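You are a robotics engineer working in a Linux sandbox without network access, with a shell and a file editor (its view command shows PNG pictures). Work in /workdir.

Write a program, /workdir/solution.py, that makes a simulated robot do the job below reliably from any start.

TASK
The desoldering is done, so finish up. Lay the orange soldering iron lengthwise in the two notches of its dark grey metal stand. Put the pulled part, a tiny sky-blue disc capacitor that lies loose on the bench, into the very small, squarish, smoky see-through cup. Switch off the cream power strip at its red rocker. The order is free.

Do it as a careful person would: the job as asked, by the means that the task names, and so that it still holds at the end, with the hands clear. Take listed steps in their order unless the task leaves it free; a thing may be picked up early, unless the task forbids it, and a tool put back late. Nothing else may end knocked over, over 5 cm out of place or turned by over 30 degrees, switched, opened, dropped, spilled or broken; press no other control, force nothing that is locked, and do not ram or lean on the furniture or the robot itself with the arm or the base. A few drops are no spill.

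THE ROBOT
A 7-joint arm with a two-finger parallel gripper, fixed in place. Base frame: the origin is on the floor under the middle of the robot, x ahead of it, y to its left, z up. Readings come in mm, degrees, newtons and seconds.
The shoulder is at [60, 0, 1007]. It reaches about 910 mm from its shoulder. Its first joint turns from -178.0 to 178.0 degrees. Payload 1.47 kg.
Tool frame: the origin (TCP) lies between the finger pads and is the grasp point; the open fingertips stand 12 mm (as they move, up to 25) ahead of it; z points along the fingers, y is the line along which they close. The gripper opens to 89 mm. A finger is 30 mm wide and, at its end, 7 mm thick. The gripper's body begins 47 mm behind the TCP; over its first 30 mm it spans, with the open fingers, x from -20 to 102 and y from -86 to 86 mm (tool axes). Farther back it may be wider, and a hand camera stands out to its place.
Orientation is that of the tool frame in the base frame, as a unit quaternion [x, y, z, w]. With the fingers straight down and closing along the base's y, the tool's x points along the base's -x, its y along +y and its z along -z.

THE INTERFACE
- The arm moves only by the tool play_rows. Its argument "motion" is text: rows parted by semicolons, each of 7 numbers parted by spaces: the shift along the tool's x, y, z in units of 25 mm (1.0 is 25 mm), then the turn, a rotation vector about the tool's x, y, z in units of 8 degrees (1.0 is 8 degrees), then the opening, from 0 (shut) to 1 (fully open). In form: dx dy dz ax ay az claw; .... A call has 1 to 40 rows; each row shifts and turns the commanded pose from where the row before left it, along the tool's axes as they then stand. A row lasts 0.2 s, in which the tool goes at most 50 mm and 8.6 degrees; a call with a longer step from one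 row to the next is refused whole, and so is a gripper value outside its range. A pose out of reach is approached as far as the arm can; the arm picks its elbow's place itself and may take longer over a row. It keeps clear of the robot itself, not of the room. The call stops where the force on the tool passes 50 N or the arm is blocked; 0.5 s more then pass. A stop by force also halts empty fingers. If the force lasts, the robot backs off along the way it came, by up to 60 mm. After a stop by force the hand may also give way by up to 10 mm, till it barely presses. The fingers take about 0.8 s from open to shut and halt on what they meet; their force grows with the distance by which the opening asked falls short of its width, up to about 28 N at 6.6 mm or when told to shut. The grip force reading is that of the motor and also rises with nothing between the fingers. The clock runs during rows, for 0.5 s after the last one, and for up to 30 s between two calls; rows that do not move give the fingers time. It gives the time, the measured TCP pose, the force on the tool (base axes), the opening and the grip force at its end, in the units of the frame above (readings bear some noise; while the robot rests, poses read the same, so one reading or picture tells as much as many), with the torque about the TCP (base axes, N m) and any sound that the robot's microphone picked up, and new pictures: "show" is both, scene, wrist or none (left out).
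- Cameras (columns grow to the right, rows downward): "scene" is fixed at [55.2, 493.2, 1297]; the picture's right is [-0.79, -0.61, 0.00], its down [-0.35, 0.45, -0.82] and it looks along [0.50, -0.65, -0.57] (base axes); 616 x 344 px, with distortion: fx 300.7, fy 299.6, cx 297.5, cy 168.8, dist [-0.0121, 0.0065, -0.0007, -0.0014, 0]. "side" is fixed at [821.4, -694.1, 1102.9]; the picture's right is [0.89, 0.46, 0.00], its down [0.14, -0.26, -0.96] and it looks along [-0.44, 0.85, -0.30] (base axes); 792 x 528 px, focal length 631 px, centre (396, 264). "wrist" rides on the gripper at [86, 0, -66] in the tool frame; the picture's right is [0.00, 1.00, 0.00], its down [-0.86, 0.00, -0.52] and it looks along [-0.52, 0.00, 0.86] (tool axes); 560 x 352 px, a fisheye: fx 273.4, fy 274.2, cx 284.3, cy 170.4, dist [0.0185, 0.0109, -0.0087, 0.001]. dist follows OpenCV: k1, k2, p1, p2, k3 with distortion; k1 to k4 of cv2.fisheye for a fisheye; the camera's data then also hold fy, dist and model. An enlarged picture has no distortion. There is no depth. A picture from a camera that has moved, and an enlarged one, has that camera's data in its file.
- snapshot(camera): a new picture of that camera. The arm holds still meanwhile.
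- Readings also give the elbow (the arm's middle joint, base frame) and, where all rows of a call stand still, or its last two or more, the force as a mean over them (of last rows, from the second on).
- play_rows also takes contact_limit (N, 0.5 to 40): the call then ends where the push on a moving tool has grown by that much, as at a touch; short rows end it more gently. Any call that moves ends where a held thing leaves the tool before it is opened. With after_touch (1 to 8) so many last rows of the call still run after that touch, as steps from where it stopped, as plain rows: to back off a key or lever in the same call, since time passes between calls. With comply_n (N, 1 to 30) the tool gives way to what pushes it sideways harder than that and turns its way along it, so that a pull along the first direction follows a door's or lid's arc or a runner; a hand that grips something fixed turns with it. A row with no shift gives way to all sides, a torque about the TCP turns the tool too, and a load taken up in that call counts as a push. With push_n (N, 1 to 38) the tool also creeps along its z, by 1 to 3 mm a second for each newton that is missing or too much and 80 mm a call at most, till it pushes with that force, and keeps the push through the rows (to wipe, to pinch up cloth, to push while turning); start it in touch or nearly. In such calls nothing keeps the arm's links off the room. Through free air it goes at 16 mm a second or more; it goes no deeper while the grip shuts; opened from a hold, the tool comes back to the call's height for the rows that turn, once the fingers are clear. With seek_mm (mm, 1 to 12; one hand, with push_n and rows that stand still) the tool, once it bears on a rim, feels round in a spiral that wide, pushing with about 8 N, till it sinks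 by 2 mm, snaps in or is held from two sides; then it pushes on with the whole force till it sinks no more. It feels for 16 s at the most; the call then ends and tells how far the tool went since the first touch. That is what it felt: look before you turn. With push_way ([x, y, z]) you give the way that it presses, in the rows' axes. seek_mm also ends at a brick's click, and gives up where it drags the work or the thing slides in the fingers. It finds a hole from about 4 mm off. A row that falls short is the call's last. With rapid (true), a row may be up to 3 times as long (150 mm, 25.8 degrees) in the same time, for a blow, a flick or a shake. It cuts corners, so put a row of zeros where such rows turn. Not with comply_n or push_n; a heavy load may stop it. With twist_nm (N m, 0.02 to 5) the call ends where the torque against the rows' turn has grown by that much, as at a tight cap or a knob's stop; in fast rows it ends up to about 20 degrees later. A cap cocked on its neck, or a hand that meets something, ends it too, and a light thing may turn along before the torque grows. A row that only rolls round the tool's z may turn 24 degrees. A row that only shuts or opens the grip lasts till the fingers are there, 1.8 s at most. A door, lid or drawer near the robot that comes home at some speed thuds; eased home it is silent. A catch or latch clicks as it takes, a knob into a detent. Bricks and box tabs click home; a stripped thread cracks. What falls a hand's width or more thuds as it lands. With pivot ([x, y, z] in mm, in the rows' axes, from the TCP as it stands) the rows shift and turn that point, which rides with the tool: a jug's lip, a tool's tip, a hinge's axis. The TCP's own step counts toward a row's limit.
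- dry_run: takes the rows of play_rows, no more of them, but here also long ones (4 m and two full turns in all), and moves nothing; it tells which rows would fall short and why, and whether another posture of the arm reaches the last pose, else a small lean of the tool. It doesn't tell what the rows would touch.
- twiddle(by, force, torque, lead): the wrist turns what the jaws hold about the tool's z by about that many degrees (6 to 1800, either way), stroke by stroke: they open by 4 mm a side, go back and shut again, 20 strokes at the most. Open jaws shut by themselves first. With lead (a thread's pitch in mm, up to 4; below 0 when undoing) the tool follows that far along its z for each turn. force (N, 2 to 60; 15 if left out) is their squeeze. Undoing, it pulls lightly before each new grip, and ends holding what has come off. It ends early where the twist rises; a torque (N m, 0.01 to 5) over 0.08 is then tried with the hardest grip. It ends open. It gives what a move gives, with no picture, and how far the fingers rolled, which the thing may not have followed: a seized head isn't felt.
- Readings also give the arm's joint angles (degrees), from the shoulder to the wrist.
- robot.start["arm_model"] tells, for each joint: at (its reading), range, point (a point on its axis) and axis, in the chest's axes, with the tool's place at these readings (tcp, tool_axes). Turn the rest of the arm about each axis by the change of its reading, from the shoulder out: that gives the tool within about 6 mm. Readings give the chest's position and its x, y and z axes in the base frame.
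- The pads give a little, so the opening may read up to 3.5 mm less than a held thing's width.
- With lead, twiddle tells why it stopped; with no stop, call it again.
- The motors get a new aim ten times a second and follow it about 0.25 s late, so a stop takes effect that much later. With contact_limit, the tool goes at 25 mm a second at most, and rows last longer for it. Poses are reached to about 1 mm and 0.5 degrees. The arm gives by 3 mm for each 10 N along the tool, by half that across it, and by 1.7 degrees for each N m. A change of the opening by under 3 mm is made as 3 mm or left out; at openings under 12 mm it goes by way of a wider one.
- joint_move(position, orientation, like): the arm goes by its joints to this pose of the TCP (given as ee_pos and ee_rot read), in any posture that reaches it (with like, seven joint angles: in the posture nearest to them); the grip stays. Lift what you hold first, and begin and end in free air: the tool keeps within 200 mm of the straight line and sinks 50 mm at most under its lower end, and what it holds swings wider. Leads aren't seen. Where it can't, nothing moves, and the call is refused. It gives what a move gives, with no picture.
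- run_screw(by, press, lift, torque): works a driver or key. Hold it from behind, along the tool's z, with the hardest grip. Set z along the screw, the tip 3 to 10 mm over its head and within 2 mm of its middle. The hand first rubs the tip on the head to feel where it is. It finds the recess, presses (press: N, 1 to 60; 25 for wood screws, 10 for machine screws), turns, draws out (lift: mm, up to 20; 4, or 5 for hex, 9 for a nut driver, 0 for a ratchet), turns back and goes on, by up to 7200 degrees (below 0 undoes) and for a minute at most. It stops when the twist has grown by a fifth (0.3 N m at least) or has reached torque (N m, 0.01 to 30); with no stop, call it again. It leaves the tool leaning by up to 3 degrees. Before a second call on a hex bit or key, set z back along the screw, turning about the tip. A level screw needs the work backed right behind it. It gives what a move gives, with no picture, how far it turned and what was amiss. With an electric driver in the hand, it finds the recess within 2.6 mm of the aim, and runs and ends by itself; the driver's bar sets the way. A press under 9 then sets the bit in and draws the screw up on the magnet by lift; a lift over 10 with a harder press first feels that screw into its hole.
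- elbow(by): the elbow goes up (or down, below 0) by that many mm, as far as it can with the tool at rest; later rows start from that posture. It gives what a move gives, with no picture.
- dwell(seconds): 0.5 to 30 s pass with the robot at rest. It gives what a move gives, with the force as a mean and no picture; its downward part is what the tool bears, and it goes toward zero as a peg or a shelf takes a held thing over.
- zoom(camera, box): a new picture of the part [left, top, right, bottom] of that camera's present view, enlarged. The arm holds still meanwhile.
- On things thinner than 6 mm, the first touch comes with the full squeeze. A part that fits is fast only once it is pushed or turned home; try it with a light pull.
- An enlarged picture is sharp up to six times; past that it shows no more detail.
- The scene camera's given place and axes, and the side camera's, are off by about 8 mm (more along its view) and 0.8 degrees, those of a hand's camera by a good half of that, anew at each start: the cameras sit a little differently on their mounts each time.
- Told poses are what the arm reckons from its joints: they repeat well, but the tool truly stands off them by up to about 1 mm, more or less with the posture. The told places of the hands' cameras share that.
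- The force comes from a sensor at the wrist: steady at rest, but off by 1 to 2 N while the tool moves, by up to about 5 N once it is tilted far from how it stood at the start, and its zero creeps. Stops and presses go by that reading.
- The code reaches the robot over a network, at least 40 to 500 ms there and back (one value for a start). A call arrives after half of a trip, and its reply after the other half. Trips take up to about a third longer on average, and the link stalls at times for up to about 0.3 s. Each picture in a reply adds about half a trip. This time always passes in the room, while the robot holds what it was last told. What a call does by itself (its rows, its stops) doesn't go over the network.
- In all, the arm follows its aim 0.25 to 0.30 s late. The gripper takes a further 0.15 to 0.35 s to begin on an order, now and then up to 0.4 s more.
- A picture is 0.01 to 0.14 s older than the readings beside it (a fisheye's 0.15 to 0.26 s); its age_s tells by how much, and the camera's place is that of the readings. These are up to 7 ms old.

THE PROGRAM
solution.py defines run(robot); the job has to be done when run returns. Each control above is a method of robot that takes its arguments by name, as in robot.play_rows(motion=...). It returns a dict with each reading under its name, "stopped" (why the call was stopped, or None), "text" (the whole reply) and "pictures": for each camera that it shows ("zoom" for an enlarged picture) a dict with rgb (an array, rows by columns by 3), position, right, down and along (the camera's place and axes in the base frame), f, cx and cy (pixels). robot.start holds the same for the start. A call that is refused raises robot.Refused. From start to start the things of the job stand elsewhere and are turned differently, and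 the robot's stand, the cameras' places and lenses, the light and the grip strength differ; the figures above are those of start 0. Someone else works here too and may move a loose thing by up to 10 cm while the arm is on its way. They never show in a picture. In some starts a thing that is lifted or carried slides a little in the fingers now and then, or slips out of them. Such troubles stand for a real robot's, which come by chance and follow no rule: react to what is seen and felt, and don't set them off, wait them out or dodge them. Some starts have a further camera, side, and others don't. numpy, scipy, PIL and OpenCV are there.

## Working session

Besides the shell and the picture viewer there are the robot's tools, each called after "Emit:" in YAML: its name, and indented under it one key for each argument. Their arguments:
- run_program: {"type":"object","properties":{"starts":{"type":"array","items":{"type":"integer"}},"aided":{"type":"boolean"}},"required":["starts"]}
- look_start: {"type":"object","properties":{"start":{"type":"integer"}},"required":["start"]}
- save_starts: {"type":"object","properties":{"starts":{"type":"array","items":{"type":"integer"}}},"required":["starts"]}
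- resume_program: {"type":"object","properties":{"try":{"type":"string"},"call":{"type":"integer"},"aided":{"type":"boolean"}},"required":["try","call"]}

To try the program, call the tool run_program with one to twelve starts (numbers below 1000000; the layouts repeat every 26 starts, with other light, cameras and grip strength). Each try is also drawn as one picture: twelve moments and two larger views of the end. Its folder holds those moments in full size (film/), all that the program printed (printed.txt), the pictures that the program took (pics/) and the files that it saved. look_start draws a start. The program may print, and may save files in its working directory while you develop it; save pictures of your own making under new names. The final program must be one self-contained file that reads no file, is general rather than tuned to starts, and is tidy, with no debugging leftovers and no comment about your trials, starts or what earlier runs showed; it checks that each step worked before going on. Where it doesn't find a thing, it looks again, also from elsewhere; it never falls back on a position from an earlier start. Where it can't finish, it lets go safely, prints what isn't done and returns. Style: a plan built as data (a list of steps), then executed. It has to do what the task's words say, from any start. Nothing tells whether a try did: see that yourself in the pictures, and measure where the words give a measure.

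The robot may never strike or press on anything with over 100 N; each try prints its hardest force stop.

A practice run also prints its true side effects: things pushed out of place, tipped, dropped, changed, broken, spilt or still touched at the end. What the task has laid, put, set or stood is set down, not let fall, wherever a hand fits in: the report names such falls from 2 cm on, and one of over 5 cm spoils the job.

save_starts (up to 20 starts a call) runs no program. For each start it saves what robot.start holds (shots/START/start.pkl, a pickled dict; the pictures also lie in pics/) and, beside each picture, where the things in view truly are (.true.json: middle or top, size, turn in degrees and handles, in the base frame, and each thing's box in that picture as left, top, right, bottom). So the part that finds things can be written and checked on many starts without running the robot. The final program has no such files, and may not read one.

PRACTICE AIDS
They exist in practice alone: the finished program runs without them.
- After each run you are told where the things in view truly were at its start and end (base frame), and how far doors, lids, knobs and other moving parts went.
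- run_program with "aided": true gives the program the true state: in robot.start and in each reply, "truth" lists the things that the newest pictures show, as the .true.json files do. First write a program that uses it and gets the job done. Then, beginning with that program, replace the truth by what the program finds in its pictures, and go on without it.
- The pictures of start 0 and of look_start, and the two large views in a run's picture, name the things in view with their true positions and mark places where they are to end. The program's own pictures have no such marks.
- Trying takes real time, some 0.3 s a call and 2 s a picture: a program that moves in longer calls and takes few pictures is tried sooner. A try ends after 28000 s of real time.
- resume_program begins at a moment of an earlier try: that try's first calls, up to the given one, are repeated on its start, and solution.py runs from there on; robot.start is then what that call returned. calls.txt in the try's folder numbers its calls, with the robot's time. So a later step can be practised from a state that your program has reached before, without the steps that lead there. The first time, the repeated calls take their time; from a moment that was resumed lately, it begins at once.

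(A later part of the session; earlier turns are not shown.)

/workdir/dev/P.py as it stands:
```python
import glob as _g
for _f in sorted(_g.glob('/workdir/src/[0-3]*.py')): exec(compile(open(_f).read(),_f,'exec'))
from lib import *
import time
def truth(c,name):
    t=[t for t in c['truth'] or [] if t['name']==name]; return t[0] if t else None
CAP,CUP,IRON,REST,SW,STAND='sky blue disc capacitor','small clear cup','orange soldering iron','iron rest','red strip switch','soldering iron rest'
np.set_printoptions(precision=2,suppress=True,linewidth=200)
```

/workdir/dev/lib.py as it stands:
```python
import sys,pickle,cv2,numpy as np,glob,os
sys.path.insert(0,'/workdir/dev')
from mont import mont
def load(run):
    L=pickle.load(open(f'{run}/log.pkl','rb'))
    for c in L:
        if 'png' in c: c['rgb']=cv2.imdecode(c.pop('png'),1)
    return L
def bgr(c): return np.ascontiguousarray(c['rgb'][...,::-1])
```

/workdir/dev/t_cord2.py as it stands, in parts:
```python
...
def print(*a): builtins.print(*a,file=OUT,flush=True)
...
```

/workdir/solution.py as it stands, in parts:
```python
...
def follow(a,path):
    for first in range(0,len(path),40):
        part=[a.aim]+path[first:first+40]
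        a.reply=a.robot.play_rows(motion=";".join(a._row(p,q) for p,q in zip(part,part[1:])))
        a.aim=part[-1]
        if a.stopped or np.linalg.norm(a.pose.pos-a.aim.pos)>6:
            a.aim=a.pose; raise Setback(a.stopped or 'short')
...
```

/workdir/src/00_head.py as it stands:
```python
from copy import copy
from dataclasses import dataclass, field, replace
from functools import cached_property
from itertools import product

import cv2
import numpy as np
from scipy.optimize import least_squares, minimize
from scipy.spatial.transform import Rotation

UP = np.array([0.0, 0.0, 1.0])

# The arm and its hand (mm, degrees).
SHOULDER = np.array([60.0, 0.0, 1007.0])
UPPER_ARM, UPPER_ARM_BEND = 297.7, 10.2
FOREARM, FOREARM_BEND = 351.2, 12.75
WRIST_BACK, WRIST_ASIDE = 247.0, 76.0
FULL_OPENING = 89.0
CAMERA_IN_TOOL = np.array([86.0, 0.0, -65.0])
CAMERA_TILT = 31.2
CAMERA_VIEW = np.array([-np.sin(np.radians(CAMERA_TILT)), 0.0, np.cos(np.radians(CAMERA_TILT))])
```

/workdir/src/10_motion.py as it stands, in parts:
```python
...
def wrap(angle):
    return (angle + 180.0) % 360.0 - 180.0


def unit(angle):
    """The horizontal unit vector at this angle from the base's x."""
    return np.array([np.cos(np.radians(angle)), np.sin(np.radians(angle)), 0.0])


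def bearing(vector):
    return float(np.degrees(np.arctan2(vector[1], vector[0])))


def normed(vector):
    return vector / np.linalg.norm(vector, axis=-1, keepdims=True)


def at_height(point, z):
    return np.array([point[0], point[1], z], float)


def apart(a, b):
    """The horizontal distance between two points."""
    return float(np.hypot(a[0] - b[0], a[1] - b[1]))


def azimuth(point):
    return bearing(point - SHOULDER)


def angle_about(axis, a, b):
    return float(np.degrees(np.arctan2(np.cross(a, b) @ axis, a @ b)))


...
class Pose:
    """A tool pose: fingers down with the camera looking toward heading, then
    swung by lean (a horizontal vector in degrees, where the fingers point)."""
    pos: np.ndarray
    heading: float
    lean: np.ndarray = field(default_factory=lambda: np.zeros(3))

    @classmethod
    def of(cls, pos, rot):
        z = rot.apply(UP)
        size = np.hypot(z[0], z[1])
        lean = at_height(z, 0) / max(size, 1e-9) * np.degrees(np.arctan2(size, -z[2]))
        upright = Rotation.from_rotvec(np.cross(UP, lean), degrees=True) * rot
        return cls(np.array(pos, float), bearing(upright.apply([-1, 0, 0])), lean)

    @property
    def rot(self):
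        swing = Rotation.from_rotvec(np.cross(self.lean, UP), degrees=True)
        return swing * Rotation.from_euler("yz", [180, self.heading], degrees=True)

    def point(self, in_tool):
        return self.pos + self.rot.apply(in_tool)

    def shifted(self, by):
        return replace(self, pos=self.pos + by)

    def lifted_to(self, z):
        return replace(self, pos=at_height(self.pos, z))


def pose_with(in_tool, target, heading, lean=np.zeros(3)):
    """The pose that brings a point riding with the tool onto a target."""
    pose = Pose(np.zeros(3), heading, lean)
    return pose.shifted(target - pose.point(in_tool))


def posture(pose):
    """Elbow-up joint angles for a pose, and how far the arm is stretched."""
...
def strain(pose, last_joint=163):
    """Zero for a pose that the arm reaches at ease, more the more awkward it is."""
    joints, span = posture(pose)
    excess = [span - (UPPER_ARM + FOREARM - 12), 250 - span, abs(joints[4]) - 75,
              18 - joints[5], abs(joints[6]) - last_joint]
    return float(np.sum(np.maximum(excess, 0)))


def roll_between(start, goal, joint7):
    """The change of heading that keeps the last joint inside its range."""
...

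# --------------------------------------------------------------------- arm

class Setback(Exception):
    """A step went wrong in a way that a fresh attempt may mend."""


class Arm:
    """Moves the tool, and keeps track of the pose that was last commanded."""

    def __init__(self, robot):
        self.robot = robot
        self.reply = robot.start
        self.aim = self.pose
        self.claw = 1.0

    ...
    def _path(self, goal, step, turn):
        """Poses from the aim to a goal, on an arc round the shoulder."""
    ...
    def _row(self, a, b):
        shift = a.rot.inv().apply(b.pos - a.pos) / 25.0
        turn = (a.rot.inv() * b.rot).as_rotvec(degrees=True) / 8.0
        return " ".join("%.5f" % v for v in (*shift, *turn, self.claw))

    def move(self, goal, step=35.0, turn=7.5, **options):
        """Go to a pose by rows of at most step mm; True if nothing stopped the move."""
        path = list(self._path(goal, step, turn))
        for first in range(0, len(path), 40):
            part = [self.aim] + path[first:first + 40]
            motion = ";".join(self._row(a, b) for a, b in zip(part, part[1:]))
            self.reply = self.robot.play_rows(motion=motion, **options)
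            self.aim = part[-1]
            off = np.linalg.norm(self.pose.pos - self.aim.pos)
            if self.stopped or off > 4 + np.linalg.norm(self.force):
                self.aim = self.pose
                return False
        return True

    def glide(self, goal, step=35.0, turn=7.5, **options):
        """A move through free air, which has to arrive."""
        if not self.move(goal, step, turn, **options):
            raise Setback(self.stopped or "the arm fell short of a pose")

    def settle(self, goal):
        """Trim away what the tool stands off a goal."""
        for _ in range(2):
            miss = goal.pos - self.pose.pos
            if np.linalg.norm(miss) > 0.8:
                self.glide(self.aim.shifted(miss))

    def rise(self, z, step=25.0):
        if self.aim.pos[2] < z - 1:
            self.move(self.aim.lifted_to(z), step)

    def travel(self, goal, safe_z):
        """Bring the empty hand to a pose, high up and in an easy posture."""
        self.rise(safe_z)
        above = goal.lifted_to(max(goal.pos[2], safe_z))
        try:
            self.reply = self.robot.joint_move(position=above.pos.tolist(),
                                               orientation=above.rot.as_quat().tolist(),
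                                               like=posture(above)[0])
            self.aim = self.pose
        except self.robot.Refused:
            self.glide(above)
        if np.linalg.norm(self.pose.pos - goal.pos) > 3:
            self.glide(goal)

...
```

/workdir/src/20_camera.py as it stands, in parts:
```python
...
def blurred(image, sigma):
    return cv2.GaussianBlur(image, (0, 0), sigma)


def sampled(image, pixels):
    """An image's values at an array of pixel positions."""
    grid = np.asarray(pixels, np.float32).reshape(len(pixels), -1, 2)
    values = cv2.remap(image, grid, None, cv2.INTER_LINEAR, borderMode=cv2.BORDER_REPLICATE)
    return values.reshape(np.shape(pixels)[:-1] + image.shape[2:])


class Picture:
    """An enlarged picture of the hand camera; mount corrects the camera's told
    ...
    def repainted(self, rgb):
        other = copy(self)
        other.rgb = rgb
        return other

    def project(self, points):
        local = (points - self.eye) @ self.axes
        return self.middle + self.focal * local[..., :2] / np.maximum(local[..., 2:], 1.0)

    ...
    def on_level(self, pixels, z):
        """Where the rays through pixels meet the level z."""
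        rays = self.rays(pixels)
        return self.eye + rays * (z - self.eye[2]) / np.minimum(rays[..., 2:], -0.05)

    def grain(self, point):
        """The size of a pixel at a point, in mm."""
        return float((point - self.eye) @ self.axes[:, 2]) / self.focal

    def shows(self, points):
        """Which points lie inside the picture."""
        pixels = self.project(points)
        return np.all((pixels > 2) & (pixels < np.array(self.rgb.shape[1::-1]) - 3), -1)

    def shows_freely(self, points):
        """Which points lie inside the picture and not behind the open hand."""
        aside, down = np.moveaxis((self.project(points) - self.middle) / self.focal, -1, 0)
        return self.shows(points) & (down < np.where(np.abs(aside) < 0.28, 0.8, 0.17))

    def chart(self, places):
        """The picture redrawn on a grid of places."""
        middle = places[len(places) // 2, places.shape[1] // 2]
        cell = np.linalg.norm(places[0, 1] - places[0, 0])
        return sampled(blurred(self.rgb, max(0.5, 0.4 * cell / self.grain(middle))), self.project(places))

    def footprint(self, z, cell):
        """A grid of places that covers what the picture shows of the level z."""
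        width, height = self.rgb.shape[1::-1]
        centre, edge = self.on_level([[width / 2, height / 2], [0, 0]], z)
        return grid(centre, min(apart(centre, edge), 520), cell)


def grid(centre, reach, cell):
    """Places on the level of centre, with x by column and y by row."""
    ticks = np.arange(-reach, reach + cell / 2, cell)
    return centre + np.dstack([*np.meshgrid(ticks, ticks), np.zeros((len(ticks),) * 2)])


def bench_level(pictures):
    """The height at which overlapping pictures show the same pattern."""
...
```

View /workdir/dev/m.png

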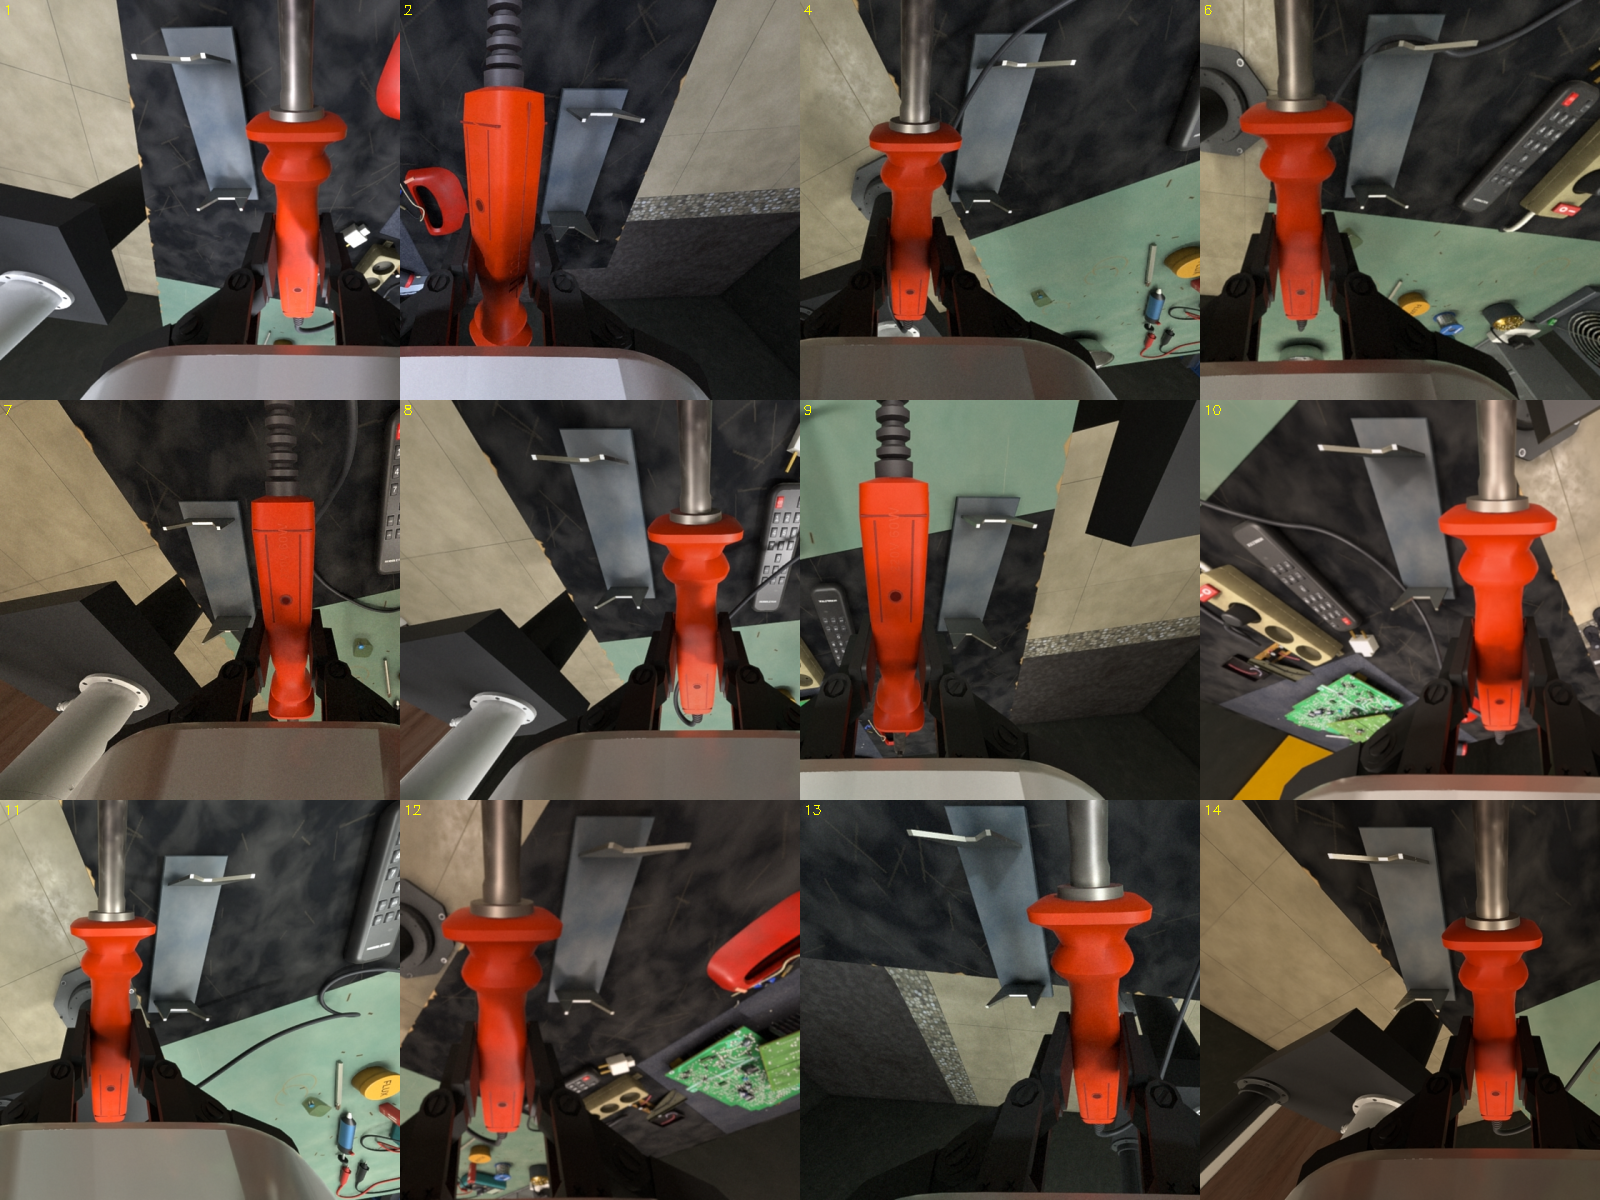

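```bash
cd /workdir && python3 - <<'E'
import pickle,numpy as np
from scipy.spatial.transform import Rotation as R
for n in range(0,40,5):
    s=pickle.load(open(f'shots/{n}/start.pkl','rb')); w=s['pictures']['wrist']; r=R.from_quat(s['ee_rot']).inv()
    print(n,s['ee_pos'],r.apply(np.array(w['position'])-s['ee_pos']).round(1),r.apply(w['along']).round(3),w['f'],w['cx'],w['cy'],w['rgb'].shape)
E
cat dev/lay.py; grep -h -E "^touch|^down|^shut|^seat" runs/009_start1[0-3]/log.txt | cut -c1-260
```

```text
0 [251.5, -260.3, 1056.5] [ 86.6  -0.1 -64.8] [-0.519  0.001  0.855] 273.4 284.3 170.4 (352, 560, 3)
5 [450.9, 10.5, 1009.6] [ 86.7  -0.2 -65.1] [-0.518 -0.001  0.855] 273.4 284.3 170.4 (352, 560, 3)
10 [412.8, 316.4, 1025.1] [ 86.7  -0.2 -65. ] [-0.517  0.001  0.856] 273.4 284.3 170.4 (352, 560, 3)
15 [378.5, 112.0, 1112.4] [ 86.6  -0.1 -64.9] [-0.517 -0.     0.856] 273.4 284.3 170.4 (352, 560, 3)
20 [399.9, 354.0, 1042.1] [ 86.6  -0.1 -64.9] [-0.518 -0.001  0.856] 273.4 284.3 170.4 (352, 560, 3)
25 [474.2, 210.3, 1107.9] [ 86.8  -0.3 -65. ] [-0.518  0.001  0.855] 273.4 284.3 170.4 (352, 560, 3)
30 [275.6, 346.0, 1021.3] [ 86.4  -0.1 -64.7] [-0.518 -0.001  0.856] 273.4 284.3 170.4 (352, 560, 3)
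35 [441.9, 36.7, 1088.1] [ 86.4  -0.3 -64.8] [-0.518 -0.     0.855] 273.4 284.3 170.4 (352, 560, 3)
from lib import *
exec(open('../src/00_head.py').read()); exec(open('../src/10_motion.py').read())
runs=sorted(glob.glob('../runs/009*')+glob.glob('../runs/010*')+glob.glob('../runs/008*'))
out={}
for r in runs:
    n=int(r.split('start')[1])%26
    L=pickle.load(open(r+'/log.pkl','rb')); T={}
    for c in L:
        for t in c['truth'] or []: T.setdefault(t['name'],t)
    out[n]=T
pickle.dump(out,open('layouts.pkl','wb'))
for n in sorted(out):
    T=out[n]; I=np.array(T['orange soldering iron']['centre']); y=T['orange soldering iron']['yaw']+180
    S=np.array(T['iron rest']['top']); ys=T['iron rest']['yaw']+90; A=np.array(T['red strip switch']['centre'])
    G=I-20*unit(y); D=S-20*unit(ys); e0=I-143*unit(y); e1=S-143*unit(ys)
    a0=wrap(y-bearing(e0-A)); a1=wrap(ys-bearing(e1-A)); roll=a1-a0+wrap(bearing(e1-A)-bearing(e0-A))
    js=[]
    for o in (0,180):
        j=wrap(180+azimuth(G)-y-o); js.append((round(j),round(j+azimuth(D)-azimuth(G)-roll)))
    print(n,'a0 %4d a1 %4d roll %4d'%(a0,a1,roll),js,'best',min(max(map(abs,j)) for j in js),'dist %d %d'%(apart(e0,A),apart(e1,A)),'r %d %d'%(apart(G,SHOULDER),apart(D,SHOULDER)))
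import json
s=pickle.load(open('../shots/0/start.pkl','rb')); print([j['range'] for j in s['arm_model']['joints']] if 'joints' in s['arm_model'] else s['arm_model'])
touch 33.4 [615.1, 178.3, 784.7] F [-0.3, -0.4, 0.0] T [0.07, -0.12, 0.01] w 0.0 J [30, 28, -12, 120, -2, 13, 20] [17, 28, 0, 120, -21, 14, 35] ['stopped in row 12: the force on the tool changed by as much ']
touch 61.0 [517.5, 4.3, 745.0] F [0.1, -0.1, -0.3] T [0.04, 0.0, -0.01] w 29.3 J [7, 22, -6, 131, 5, 27, 84] [1, 21, 0, 131, 0, 27, 87] ['stopped in row 10: the force on the tool changed by as much ']
shut 63.5 [517.4, 4.3, 745.9] F [-0.1, -0.1, -0.3] T [0.02, -0.02, -0.01] w 8.7 J [7, 21, -6, 131, 5, 28, 84] [1, 21, 0, 131, 0, 27, 87] ['mean force: [-0.04, -0.08, -0.47]']
down 91.5 [301.3, 387.7, 751.8] F [0.2, -0.2, 0.0] T [0.04, 0.04, 0.0] w 54.7 J [50, 20, 7, 131, -6, 29, 50] [58, 20, 0, 131, 0, 29, 46] []
shut 93.1 [301.2, 387.6, 751.8] F [0.4, 0.3, 0.1] T [0.02, 0.06, -0.01] w 27.4 J [50, 20, 7, 131, -5, 29, 50] [58, 20, 0, 131, 0, 29, 46] ['mean force: [0.27, -0.09, -0.05]']
seat 110.5 [344.7, 259.2, 781.9] F [0.1, -0.2, -1.3] T [0.04, -0.05, -0.02] w 27.4 J [37, 5, 5, 147, 0, 28, 158] [42, 5, 0, 147, 0, 28, 157] ['stopped in row 16: the force on the tool changed by as much ']
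touch 31.0 [607.4, 343.7, 784.4] F [-0.3, 0.1, 1.1] T [-0.04, -0.02, -0.01] w 0.0 J [45, 38, -13, 103, -4, 22, 33] [33, 37, 0, 102, -21, 24, 44] ['stopped in row 14: the force on the tool changed by as much ']
touch 58.4 [521.2, 162.2, 745.2] F [-0.3, -0.5, 0.4] T [0.06, 0.0, -0.01] w 28.8 J [18, 26, 2, 124, -1, 31, -77] [19, 26, 0, 124, 0, 31, -78] ['stopped in row 11: the force on the tool changed by as much ']
shut 60.8 [521.5, 162.4, 746.1] F [0.0, -0.4, -0.2] T [0.06, 0.0, 0.0] w 9.0 J [18, 26, 2, 124, -1, 31, -77] [19, 25, 0, 124, 0, 31, -78] ['mean force: [0.03, -0.35, -0.18]']
down 91.2 [340.8, 652.9, 753.0] F [0.5, -0.2, 0.3] T [0.02, 0.08, 0.01] w 54.7 J [62, 58, 7, 68, -8, 47, -26] [67, 57, 0, 68, 0, 47, -29] []
shut 93.2 [340.6, 652.8, 753.0] F [0.1, -0.3, 0.6] T [0.04, 0.1, 0.0] w 27.5 J [62, 58, 7, 68, -8, 47, -26] [67, 57, 0, 68, 0, 46, -29] ['mean force: [0.19, -0.2, 0.48]']
seat 107.9 [257.6, 357.9, 786.5] F [0.1, 0.1, 0.1] T [-0.02, 0.11, -0.01] w 27.2 J [59, 6, 2, 148, 3, 20, -15] [61, 5, 0, 148, 4, 20, -15] ['stopped in row 13: the force on the tool changed by as much ']
touch 28.4 [672.8, 105.7, 784.7] F [0.3, 0.0, 0.7] T [0.0, 0.0, 0.01] w 0.0 J [18, 34, -8, 111, -4, 17, 21] [10, 33, 0, 111, -16, 17, 30] ['stopped in row 13: the force on the tool changed by as much ']
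touch 54.0 [551.7, -51.5, 744.9] F [-0.1, 0.2, 1.1] T [-0.02, -0.02, 0.0] w 28.8 J [-9, 26, 3, 123, -2, 31, -88] [-6, 26, 0, 123, 0, 31, -90] ['stopped in row 10: the force on the tool changed by as much ']
shut 56.1 [551.7, -51.4, 745.9] F [-0.2, 0.3, 0.3] T [-0.04, -0.02, 0.01] w 8.8 J [-9, 26, 3, 123, -2, 31, -88] [-6, 26, 0, 123, 0, 31, -90] ['mean force: [-0.14, 0.31, 0.27]']
down 86.6 [354.2, 195.4, 752.1] F [0.0, 0.6, 0.1] T [-0.07, 0.01, 0.0] w 54.7 J [51, 7, -16, 153, 5, 21, 71] [34, 6, 0, 153, 0, 21, 75] []
shut 88.5 [354.1, 195.4, 752.2] F [-0.1, 0.4, -0.1] T [-0.08, -0.04, 0.0] w 27.2 J [51, 7, -16, 153, 5, 21, 71] [34, 6, 0, 153, 0, 21, 75] ['mean force: [-0.09, 0.46, 0.14]']
seat 105.9 [421.8, 412.5, 785.3] F [0.2, 1.0, 0.2] T [-0.13, -0.05, 0.02] w 27.2 J [64, 30, -17, 109, 12, 43, -80] [49, 29, 0, 109, 0, 42, -71] ['stopped in row 13: the force on the tool changed by as much ']
touch 32.5 [757.1, 158.6, 785.3] F [-0.2, -0.4, 0.6] T [0.06, -0.05, 0.02] w 0.0 J [18, 49, -5, 83, -5, 30, 22] [14, 49, 0, 83, -12, 30, 26] ['stopped in row 12: the force on the tool changed by as much ']
touch 59.0 [640.3, -2.0, 745.2] F [0.0, -0.1, 0.4] T [0.03, 0.02, 0.0] w 28.8 J [-18, 41, 21, 101, -20, 42, -74] [0, 38, 0, 102, 0, 40, -86] ['stopped in row 10: the force on the tool changed by as much ']
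shut 61.6 [640.5, -2.0, 746.3] F [0.0, -0.2, 0.2] T [0.03, -0.01, 0.0] w 9.0 J [-18, 41, 21, 101, -20, 42, -74] [0, 38, 0, 101, 0, 40, -86] ['mean force: [-0.04, -0.24, 0.12]']
down 93.0 [604.3, 346.8, 753.0] F [-0.1, -0.2, 0.6] T [0.03, -0.02, 0.0] w 54.7 J [27, 50, 8, 80, -8, 51, -49] [33, 49, 0, 80, 0, 51, -53] []
shut 94.5 [604.1, 346.8, 753.0] F [-0.2, -0.2, 0.4] T [0.03, -0.02, 0.01] w 27.2 J [27, 50, 8, 80, -8, 51, -49] [33, 49, 0, 80, 0, 51, -53] ['mean force: [-0.26, -0.21, 0.39]']
seat 109.3 [406.8, 379.6, 788.4] F [0.2, 0.0, 0.1] T [0.06, 0.05, 0.01] w 27.2 J [45, 24, 2, 118, -2, 39, 46] [48, 23, 0, 118, 0, 39, 45] ['stopped in row 11: the force on the tool changed by as much ']
```

```bash
cd /workdir && cat > src/00_head.py <<'E'
"""Finish up after desoldering: the pulled capacitor goes into the small cup, the
power strip is switched off, and the soldering iron is laid in its stand.

Everything is found in pictures of the hand camera. Lengths are in mm, angles in
degrees and forces in newtons. The job itself is the list PLAN at the end.
"""
from copy import copy
from dataclasses import dataclass, field, replace
from functools import cached_property
from itertools import product
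from typing import Callable

import cv2
import numpy as np
from scipy.optimize import least_squares, minimize
from scipy.spatial.transform import Rotation

UP = np.array([0.0, 0.0, 1.0])
LEVEL = np.zeros(3)

# The arm and its hand.
SHOULDER = np.array([60.0, 0.0, 1007.0])
UPPER_ARM, UPPER_ARM_BEND = 297.7, 10.2
FOREARM, FOREARM_BEND = 351.2, 12.75
WRIST_BACK, WRIST_ASIDE = 247.0, 76.0
REACH = 820.0
FULL_OPENING = 89.0
FINGERTIP, FINGER_HALF_WIDTH, FINGER_THICKNESS = 24.5, 15.0, 9.0
CAMERA_IN_TOOL = np.array([86.5, 0.0, -65.0])
CAMERA_TILT = 31.2
CAMERA_AXES = Rotation.from_euler("zy", [90, -CAMERA_TILT], degrees=True)

E
python3 - <<'E'
s=open('/workdir/src/10_motion.py').read()
s=s.replace("def pose_with(in_tool, target, heading, lean=np.zeros(3)):","def pose_with(in_tool, target, heading, lean=LEVEL):")
s=s.replace("field(default_factory=lambda: np.zeros(3))","field(default_factory=LEVEL.copy)")
a=s.index("    def move(self"); b=s.index("    def glide(")
s=s[:a]+'''    def follow(self, path, **options):
        """Pass through poses, one to a row; True if nothing stopped the move."""
        for first in range(0, len(path), 40):
            part = [self.aim] + path[first:first + 40]
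            motion = ";".join(self._row(a, b) for a, b in zip(part, part[1:]))
            self.reply = self.robot.play_rows(motion=motion, **options)
            self.aim = part[-1]
            off = np.linalg.norm(self.pose.pos - self.aim.pos)
            if self.stopped or off > 4 + np.linalg.norm(self.force):
                self.aim = self.pose
                return False
        return True

    def move(self, goal, step=35.0, turn=7.5, **options):
        """Go to a pose by rows of at most step mm; True if nothing stopped the move."""
        return self.follow(list(self._path(goal, step, turn)), **options)

'''+s[b:]
s=s.replace('''        if not self.move(goal, step, turn, **options):
            raise Setback(self.stopped or "the arm fell short of a pose")
''','''        require(self.move(goal, step, turn, **options), self.stopped or "the arm fell short of a pose")
''')
s=s.replace('''class Arm:''','''def require(condition, complaint):
    if not condition:
        raise Setback(complaint)


class Arm:''')
s=s.replace("Bring the empty hand to a pose","Bring the hand to a pose")
s=s.replace('''

# --------------------------------------------------------------------- arm
''','''

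def viewpoint(target, distance, slant=LEVEL, turn=0.0, aside=0.0, lowest=0.0):
    """An easy pose from which the hand camera looks down on a target. The view is
    swung by slant, turned round itself by about turn, and misses the target by aside."""
    swing = Rotation.from_rotvec(np.cross(slant, UP), degrees=True)
    in_tool = CAMERA_IN_TOOL + CAMERA_AXES.apply([aside, 0, distance])
    options = []
    for offset in range(-180, 180, 15):
        heading = azimuth(target) + 180 + offset
        tilted = Pose.of(LEVEL, swing * Pose(LEVEL, heading, -CAMERA_TILT * unit(heading)).rot)
        pose = pose_with(in_tool, target, tilted.heading, tilted.lean)
        options.append((10 * (strain(pose) + max(0, lowest - pose.pos[2])) + abs(offset - turn), pose))
    return cheapest(options)


# --------------------------------------------------------------------- arm
''')
s=s.replace('''def angle_about(''','''def cheapest(options):
    """The choice with the least cost, among pairs of a cost and a choice."""
    return min(options, key=lambda option: option[0])[1]


def angle_about(''')
open('/workdir/src/10_motion.py','w').write(s.rstrip()+"\n\n")
E
cat > src/30_shapes.py <<'E'

# ----------------------------------------------------- fitting known shapes

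@dataclass
class Sighting:
    """Where a thing is: its origin, and the bearing and rise of its x axis."""
    pos: np.ndarray
    yaw: float = 0.0
    rise: float = 0.0
    score: float = 0.0

    @property
    def rot(self):
        return Rotation.from_euler("yz", [-self.rise, self.yaw], degrees=True)

    def point(self, own):
        return self.pos + self.rot.apply(own)

    def own(self, point):
        return self.rot.inv().apply(point - self.pos)


def likeliest(sightings):
    return sorted(sightings, key=lambda sighting: -sighting.score)


class Shape:
    """A thing's edges, given as lines through corners and cut into short pieces."""

    def __init__(self, spacing, *lines):
        starts, ends = [], []
        for line in map(np.array, lines):
            for a, b in zip(line, line[1:]):
                if not np.allclose(a, b):
                    cuts = np.linspace(a, b, 1 + max(1, round(np.linalg.norm(b - a) / spacing)))
                    starts.extend(cuts[:-1])
                    ends.extend(cuts[1:])
        self.points = (np.array(starts) + ends) / 2
        self.ways = normed(np.array(ends) - starts)
        self.reach = np.linalg.norm(self.points[:, :2], axis=1).max()


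def ring(radius, x=0.0, z=0.0):
    return [[x, 0, z] + radius * unit(angle) for angle in range(0, 361, 15)]


def outline(length, width, corner=0.0, x=0.0, z=0.0):
    """The corners of a level rectangle with rounded corners."""
    line = []
    for quarter, signs in enumerate([(1, 1), (-1, 1), (-1, -1), (1, -1)]):
        centre = [x + signs[0] * (length / 2 - corner), signs[1] * (width / 2 - corner), z]
        line += [centre + corner * unit(90 * quarter + angle) for angle in (0, 30, 60, 90)]
    return line + line[:1]


def edge_field(rgb, sigma, faint):
    """The edges' direction as a doubled angle, fading out for those fainter than faint."""
    smooth = blurred(np.sqrt(rgb + 8), sigma)
    gx, gy = (cv2.Sobel(smooth, cv2.CV_32F, *order) * sigma / 8 for order in ((1, 0), (0, 1)))
    xx, xy, yy = (np.sum(a * b, -1) for a, b in ((gx, gx), (gx, gy), (gy, gy)))
    strength = np.sqrt(xx + yy) + 1e-6
    return np.dstack([yy - xx, -2 * xy]) / (strength * (strength + faint))[..., None]


def doubled(ways):
    x, y = normed(ways[:, :2] + 1e-9).T
    return np.column_stack([x * x - y * y, 2 * x * y])


def sweep(shape, picture, places, yaws, faint, count=1):
    """The places and turns on a grid at which a flat shape matches a picture best."""
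    cell = places[0, 1, 0] - places[0, 0, 0]
    edges = edge_field(picture.chart(places), 1.0, faint) * picture.shows_freely(places)[..., None]
    half = int(shape.reach / cell) + 2
    scores = []
    for yaw in yaws:
        turn = Rotation.from_euler("z", yaw, degrees=True)
        columns, rows = np.round(turn.apply(shape.points)[:, :2] / cell).astype(int).T + half
        kernel = np.zeros((2 * half + 1, 2 * half + 1, 2), np.float32)
        np.add.at(kernel, (rows, columns), doubled(turn.apply(shape.ways)) / len(rows))
        scores.append(sum(cv2.filter2D(edges[..., k], -1, kernel[..., k], borderType=cv2.BORDER_CONSTANT)
                          for k in (0, 1)))
    best, turns = np.max(scores, 0), np.argmax(scores, 0)
    found = []
    for _ in range(count):
        peak = np.unravel_index(best.argmax(), best.shape)
        found.append(Sighting(places[peak], float(yaws[turns[peak]]), score=float(best[peak])))
        cv2.circle(best, (int(peak[1]), int(peak[0])), half // 2, -1.0, -1)
    return found


def support(shape, sighting, picture, edges):
    """How well a picture's edges follow a shape at this place, from -1 to 1."""
    points = sighting.point(shape.points)
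    pixels = picture.project(points)
    ways = picture.project(points + sighting.rot.apply(shape.ways)) - pixels
    return float(np.mean(np.sum(sampled(edges, pixels) * doubled(ways), 1) * picture.shows(points)))


def fit(shape, picture, guess, blurs, faint):
    """Slide and turn a shape onto its edges in a picture, from coarse blurs to fine."""
    def moved(change):
        return Sighting(guess.pos + at_height(change, 0), guess.yaw + np.degrees(change[2] / shape.reach))

    for blur in blurs:
        edges = edge_field(picture.rgb, max(0.8, blur / picture.grain(guess.pos)), faint)
        simplex = np.vstack([np.zeros(3), np.eye(3) * blur * 1.5])
        result = minimize(lambda change: -support(shape, moved(change), picture, edges), simplex[0],
                          method="Nelder-Mead", options=dict(initial_simplex=simplex, xatol=blur / 15, fatol=1e-3))
        guess = replace(moved(result.x), score=-float(result.fun))
    return guess


def meeting_point(pictures, points):
    """The place nearest to the rays from each picture's camera through its point."""
    rays = [normed(point - picture.eye) for picture, point in zip(pictures, points)]
    across = [np.eye(3) - np.outer(ray, ray) for ray in rays]
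    return np.linalg.solve(sum(across), sum(a @ picture.eye for a, picture in zip(across, pictures)))


def triangulated(pictures, sightings, back, front):
    """A thing's true place and slope from how two points on its axis appear in the pictures."""
    a, b = (meeting_point(pictures, [s.point([x, 0, 0]) for s in sightings]) for x in (back, front))
    way = normed(b - a)
    return Sighting((a + b - way * (back + front)) / 2, bearing(way), float(np.degrees(np.arcsin(way[2]))))


def patches(mask, picture, z, smallest):
    """The patches of a mask that cover at least so many mm² at the level z, each as
    the pixels of its hull and the middle, length and width of the box round it."""
    for contour in cv2.findContours(mask.astype(np.uint8), cv2.RETR_EXTERNAL, cv2.CHAIN_APPROX_SIMPLE)[0]:
        hull = cv2.convexHull(contour)[:, 0]
        middle, sides, angle = cv2.minAreaRect(picture.on_level(hull, z)[:, :2].astype(np.float32))
        box = Sighting(at_height(middle, z), angle + 90 * (sides[1] > sides[0]))
        width, length = np.sort(sides) + picture.grain(box.pos)
        if length * width >= smallest and cv2.contourArea(hull) > 0:
            yield hull, box, length, width


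def colours(picture, sighting, points):
    """The picture's colours at points given in a thing's own frame."""
    return sampled(picture.rgb, picture.project(sighting.point(points)))


def redness(rgb):
    return (rgb[..., 0] - rgb[..., 1:].max(-1)) / (rgb[..., 0] + rgb[..., 1] + 20)


def blueness(rgb):
    return (rgb[..., 2] - rgb[..., 0]) / (rgb[..., 2] + rgb[..., 0] + 10)


def is_orange(rgb):
    return redness(rgb) > 0.25


@dataclass(frozen=True)
class Thing:
    """How to find a thing: spot(picture, bench) gives likely places in a wide picture,
    measure(workplace, guess) takes a closer look and gives the thing's place or None."""
    name: str
    spot: Callable
    measure: Callable

E
rm src/3[1-5]*.py
cat > src/31_things.py <<'E'

# ----------------------------------------------------------- the capacitor
# Its origin is the middle of its disc; x points along its leads.

DISC_MIDDLE, CAPACITOR_MIDDLE = 2.0, 3.5
LEADS = Shape(0.5, *([(5.5, y, -0.8), (10.5, y, -0.8)] for y in (-3.1, -2.3, 2.3, 3.1)))


def blue_discs(picture, z, blue=0.33):
    """Blue spots of the disc's size; their score tells how round they are."""
    smooth = blurred(picture.rgb, 0.8)
    mask = (blueness(smooth) > blue) & (smooth[..., 2] > 1.05 * smooth[..., 1])
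    for hull, box, length, width in patches(mask, picture, z, 15):
        slack = 2 * picture.grain(box.pos)
        if 7 - slack < length < 12 + slack:
            moments = cv2.moments(hull)
            middle = np.array([moments["m10"], moments["m01"]]) / moments["m00"]
            yield Sighting(picture.on_level(middle, z), box.yaw, score=width / length)


def disc_near(picture, point, within):
    discs = [(apart(disc.pos, point), disc) for disc in blue_discs(picture, point[2])]
    return cheapest([(within, None)] + discs)


def spot_capacitor(picture, bench):
    """Small blue discs, best where they are round and lie by themselves."""
    for blue in (0.33, 0.2):
        for disc in blue_discs(picture, bench + DISC_MIDDLE, blue):
            own, around = colours(picture, disc, ring(2.5)), colours(picture, disc, ring(14) + ring(20))
            busy = np.percentile(np.abs(np.log((around + 10) / (np.median(around, 0) + 10))).max(1), 80)
            crowded = min(busy, 0.6) + np.mean(blueness(around) > 0.3)
            yield replace(disc, score=0.3 * disc.score + np.mean(blueness(own)) - crowded)


def measure_capacitor(place, guess):
    pictures = place.look_from_two_sides(guess.pos, 230, 35, azimuth(guess.pos) + 90)
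    discs = [disc_near(picture, guess.pos, 25) for picture in pictures]
    if None in discs:
        return None
    pos = meeting_point(pictures, [disc.pos for disc in discs])
    fields = [edge_field(picture.rgb, max(0.8, 0.25 / picture.grain(pos)), 0.1) for picture in pictures]
    capacitor = likeliest(
        Sighting(pos, yaw, score=np.mean([support(LEADS, Sighting(pos, yaw), *view) for view in zip(pictures, fields)]))
        for yaw in range(0, 360, 3))[0]
    if max(disc.score for disc in discs) < 0.72:
        return Sighting(pos, discs[0].yaw)
    return capacitor if capacitor.score > 0.15 else None


# ----------------------------------------------------------------- the cup
# Its origin lies on the bench under its middle.

CUP_HEIGHT, CUP_RADIUS = 20.0, 20.0
CUP_RIM = Shape(1.5, outline(32.5, 32.5, corner=7, z=CUP_HEIGHT))
CUP_TINT = np.log([0.73, 0.70, 0.61])


def spot_cup(picture, bench):
    """Rounded squares of the cup's size, best where the ground shows through dimmed."""
    places = picture.footprint(bench + CUP_HEIGHT, 1.5)
    for found in sweep(CUP_RIM, picture, places, np.arange(0, 90, 10), 0.08, count=8):
        cup = replace(found, pos=at_height(found.pos, bench))
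        inside = np.median(colours(picture, cup, ring(7, z=10) + ring(11, z=15)), 0)
        around = np.median(colours(picture, cup, ring(30)), 0)
        off_tint = np.linalg.norm(np.log((inside + 5) / (around + 5)) - CUP_TINT)
        yield replace(cup, score=found.score - 0.4 * min(off_tint, 0.5))


def fit_cup(picture, guess):
    return fit(CUP_RIM, picture, guess, (1.5, 0.8, 0.45), 0.05)


def measure_cup(place, guess):
    cup = fit_cup(place.look(guess.pos, 240, 40), guess)
    return cup if cup.score > 0.75 else None


# -------------------------------------------------------------- the rocker
# Its origin is the middle of its face; x points from the O to the I. The
# strip is off when the face rises along x, that is when the O is down.

ROCKER_HEIGHT = 35.0
ROCKER_FACE = Shape(0.7, ring(3.55, x=-5), ring(2.05, x=-5), outline(7, 1.55, x=5.8),
                    outline(25.3, 14.4, corner=2, z=-1.5))


def spot_rocker(picture, bench):
    """Red patches of the rocker's size, best where cream lies all round them."""
    z = bench + ROCKER_HEIGHT
    gap = int(8 / picture.grain(at_height(picture.eye, z))) | 1
    red = (redness(blurred(picture.rgb, 0.8)) > 0.2).astype(np.uint8)
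    mask = cv2.morphologyEx(red, cv2.MORPH_CLOSE, cv2.getStructuringElement(cv2.MORPH_ELLIPSE, (gap, gap)))
    for _, box, length, width in patches(mask, picture, z, 70):
        around = colours(picture, box, ring(19))
        cream = (around[:, 1] > 60) & (np.abs(redness(around)) < 0.15) & (around[:, 0] > around[:, 2])
        if length < 45:
            yield replace(box, score=cream.mean() - abs(length - 25) / 40 - abs(width - 15) / 40)


def read_rocker(picture, guess):
    found = sweep(ROCKER_FACE, picture, grid(guess.pos, 30, 0.35), np.arange(0, 360, 5), 0.5)[0]
    return fit(ROCKER_FACE, picture, found, (0.6, 0.3), 0.5)


def measure_rocker(place, guess):
    above = read_rocker(place.look(guess.pos, 220, 40), guess)
    if above.score < 0.35:
        return None
    pictures = place.look_from_two_sides(above.pos, 220, 40, above.yaw + 90)
    faces = [read_rocker(picture, above) for picture in pictures]
    if any(face.score < 0.25 or abs(wrap(face.yaw - above.yaw)) > 20 for face in faces):
        return None
    return triangulated(pictures, faces, -6, 6)


# --------------------------------------------------------------- the stand
# Its origin lies on the bench under its middle; x points to the narrow notch.

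def notched_plate(x, floor, floor_width, horns):
    side = [(x, 28, 6), (x, 28, horns), (x, 25, horns), (x, floor_width / 2, floor)]
    return side + [(x, -y, z) for _, y, z in side[::-1]]


NOTCHES = [(-80, 33, 22, 58), (72, 43, 8, 67)]
STAND_BASE = Shape(4, outline(200, 70, z=6))
STAND_PLATES = Shape(3, *(notched_plate(x + face, *notch) for face in (-1.5, 1.5) for x, *notch in NOTCHES))
IRON_IN_STAND = np.array([-12.0, 0.0, 48.0])


def spot_stand(picture, bench):
    """Rectangles of the size of the stand's base, best where they are plain inside."""
    places = picture.footprint(bench + 6, 3.0)
    for found in sweep(STAND_BASE, picture, places, np.arange(0, 180, 3), 0.1, count=3):
        inside = colours(picture, found, list(product(range(-45, 46, 9), range(-26, 27, 13), [0])))
        plain = inside[~is_orange(inside)]
        busy = np.std(np.log(plain + 10), 0).max() if len(plain) > 10 else 1.0
        yield Sighting(at_height(found.pos, bench), found.yaw, score=found.score - 0.5 * max(0, busy - 0.25))


def read_stand(picture, guess):
    """Fit the base, and tell its two ends apart by the notched plates."""
    base = fit(STAND_BASE, picture, guess, (3, 1.2, 0.6), 0.1)
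    edges = edge_field(picture.rgb, 1.0, 0.1)
    ways = [replace(base, yaw=base.yaw + turn) for turn in (0, 180)]
    plates = [support(STAND_PLATES, way, picture, edges) for way in ways]
    if base.score > 0.55 and max(plates) > max(0.2, min(plates) + 0.12):
        return ways[np.argmax(plates)]
    return None


def measure_stand(place, guess):
    return read_stand(place.look(guess.pos, 340, 150), guess)


# ---------------------------------------------------------------- the iron
# Its origin lies on its axis, halfway along its whole length; x points to the tip.

IRON_AXIS, IRON_RISE = 15.5, 2.5
HANDLE_BACK, HANDLE_FRONT = -104.5, 55.5
HANDLE_PROFILE = [(-104, 14), (-10, 14.5), (15, 12), (33, 17), (42, 13), (52, 20)]
HANDLE = Shape(2, *([(x, side * y, 0) for x, y in HANDLE_PROFILE] for side in (-1, 1)),
               [(-106, -12, 0), (-106, 12, 0)], [(58, -18, 0), (58, 18, 0)])


def spot_iron(picture, bench):
    """The orange shape that is most like the iron's handle."""
    orange = picture.repainted(np.dstack([is_orange(picture.rgb) * np.float32(200)] * 3))
    found = sweep(HANDLE, orange, picture.footprint(bench + IRON_AXIS, 3.0), np.arange(0, 360, 5), 2.0)
    return [iron for iron in found if iron.score > 0.15]


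def orange_places(picture, z):
    return picture.on_level(np.argwhere(is_orange(picture.rgb))[:, ::-1], z)


def read_iron(picture, guess):
    """Centre a guess on the orange pixels round it, with the wide flange ahead."""
    places = orange_places(picture, guess.pos[2])
    length, centre = HANDLE_FRONT - HANDLE_BACK, (HANDLE_FRONT + HANDLE_BACK) / 2
    handle = Sighting(guess.pos + centre * unit(guess.yaw), guess.yaw)
    for _ in range(4):
        own = handle.own(places).reshape(-1, 3)
        x, y, _ = own[(np.abs(own[:, 0]) < 0.65 * length) & (np.abs(own[:, 1]) < 26)].T
        if len(x) * picture.grain(handle.pos) ** 2 < 2000:
            return None
        slope, offset = np.polyfit(x, y, 1)
        ends = np.percentile(x, [0.3, 99.7])
        handle = Sighting(handle.point([ends.mean(), offset, 0]), handle.yaw + np.degrees(slope))
    if not 0.8 < np.ptp(ends) / length < 1.35:
        return None
    back, front = (np.std(y[np.abs(x - end) < 9]) for end in ends)
    yaw = handle.yaw + 180 * (back > front)
    return Sighting(handle.pos - centre * unit(yaw), yaw)


def measure_iron(place, guess):
    pictures = place.look_from_two_sides(guess.point([-24, 0, 0]), 320, 130, guess.yaw + 90)
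    for _ in range(2):
        seen = [read_iron(picture, guess) for picture in pictures]
        if None in seen or abs(wrap(seen[0].yaw - seen[1].yaw)) > 30:
            return None
        guess = triangulated(pictures, seen, -80, 30)
    return guess


CAPACITOR = Thing("the capacitor", spot_capacitor, measure_capacitor)
CUP = Thing("the cup", spot_cup, measure_cup)
ROCKER = Thing("the strip's rocker", spot_rocker, measure_rocker)
STAND = Thing("the iron's stand", spot_stand, measure_stand)
IRON = Thing("the iron", spot_iron, measure_iron)

E
cat > src/40_place.py <<'E'

# ----------------------------------------------------------- the workplace

# Rounds of pictures from high up: how far from the shoulder, and at which azimuths.
SURVEYS = [(440, (-20, 15, 50, 85)), (330, (100, 65, 30, -5, -40)), (600, (-50, -22, 6, 34, 62, 90))]
SURVEY_HEIGHT = SHOULDER[2] + 200

# Heights of the tool over the bench: to look from, and to travel at.
LOOK_HEIGHT, TRAVEL_HEIGHT = 115.0, 170.0


class Workplace:
    """The arm, its camera, and what has been seen of the bench so far."""

    def __init__(self, robot):
        self.robot = robot
        self.arm = Arm(robot)
        self.mount = np.zeros(6)
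        self.calibrated = False
        self.bench = None
        self.survey = []
        self.known = {}
        self.held = None
        self.grasp = None
        self.carry = None
        self.blocked = 0
        self.times_laid = 0

    def go(self, pose):
        """Bring the hand to a pose well above the bench."""
        arm = self.arm
        roll = roll_between(arm.aim, pose, arm.reply["joint angles"][6])
        if apart(arm.aim.pos, pose.pos) < 170 and abs(roll) < 70:
            arm.rise(min(pose.pos[2], self.bench + LOOK_HEIGHT))
            arm.glide(pose)
        else:
            arm.travel(pose, self.bench + TRAVEL_HEIGHT)

    def zoom(self, point, reach):
        """An enlarged picture of what lies within reach of a point."""
        lens, pose = self.robot.start["pictures"]["wrist"], self.arm.pose
        local = (pose.rot * CAMERA_AXES).inv().apply(point - pose.point(CAMERA_IN_TOOL))
        off_axis = np.arctan2(np.hypot(*local[:2]), local[2])
        size = np.array(lens["rgb"].shape[1::-1])
        half = np.clip(lens["f"] * np.arctan2(reach, np.linalg.norm(local)), 45, size.min() / 2)
        middle = [lens["cx"], lens["cy"]] + lens["f"] * off_axis * normed(local[:2] + 1e-9)
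        middle = np.clip(middle, half, size - half)
        box = [int(value) for value in (*(middle - half), *(middle + half))]
        return Picture(self.robot.zoom(camera="wrist", box=box)["pictures"]["zoom"], self.mount)

    def look(self, point, distance, reach, **view):
        self.go(viewpoint(point, distance, lowest=self.bench + LOOK_HEIGHT, **view))
        return self.zoom(point, reach)

    def look_from_two_sides(self, point, distance, reach, across):
        return [self.look(point, distance, reach, slant=side * 17 * unit(across)) for side in (-1, 1)]

    def look_round(self, radius, azimuths):
        """Take a round of wide pictures, which from now on are the survey."""
        self.survey = []
        for angle in azimuths:
            below = at_height(SHOULDER + radius * unit(angle), SURVEY_HEIGHT - 300)
            pose = viewpoint(below, 300)
            self.arm.travel(pose, min(pose.pos[2], SHOULDER[2] - 50))
            self.survey.append(self.zoom(below, 300))

    def guesses(self, thing):
        """Where to look for a thing: where it was last, then where surveys old and new suggest."""
        if thing in self.known:
            yield self.known[thing]
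        for survey in SURVEYS if thing in self.known else [None] + SURVEYS[1:]:
            if survey:
                self.look_round(*survey)
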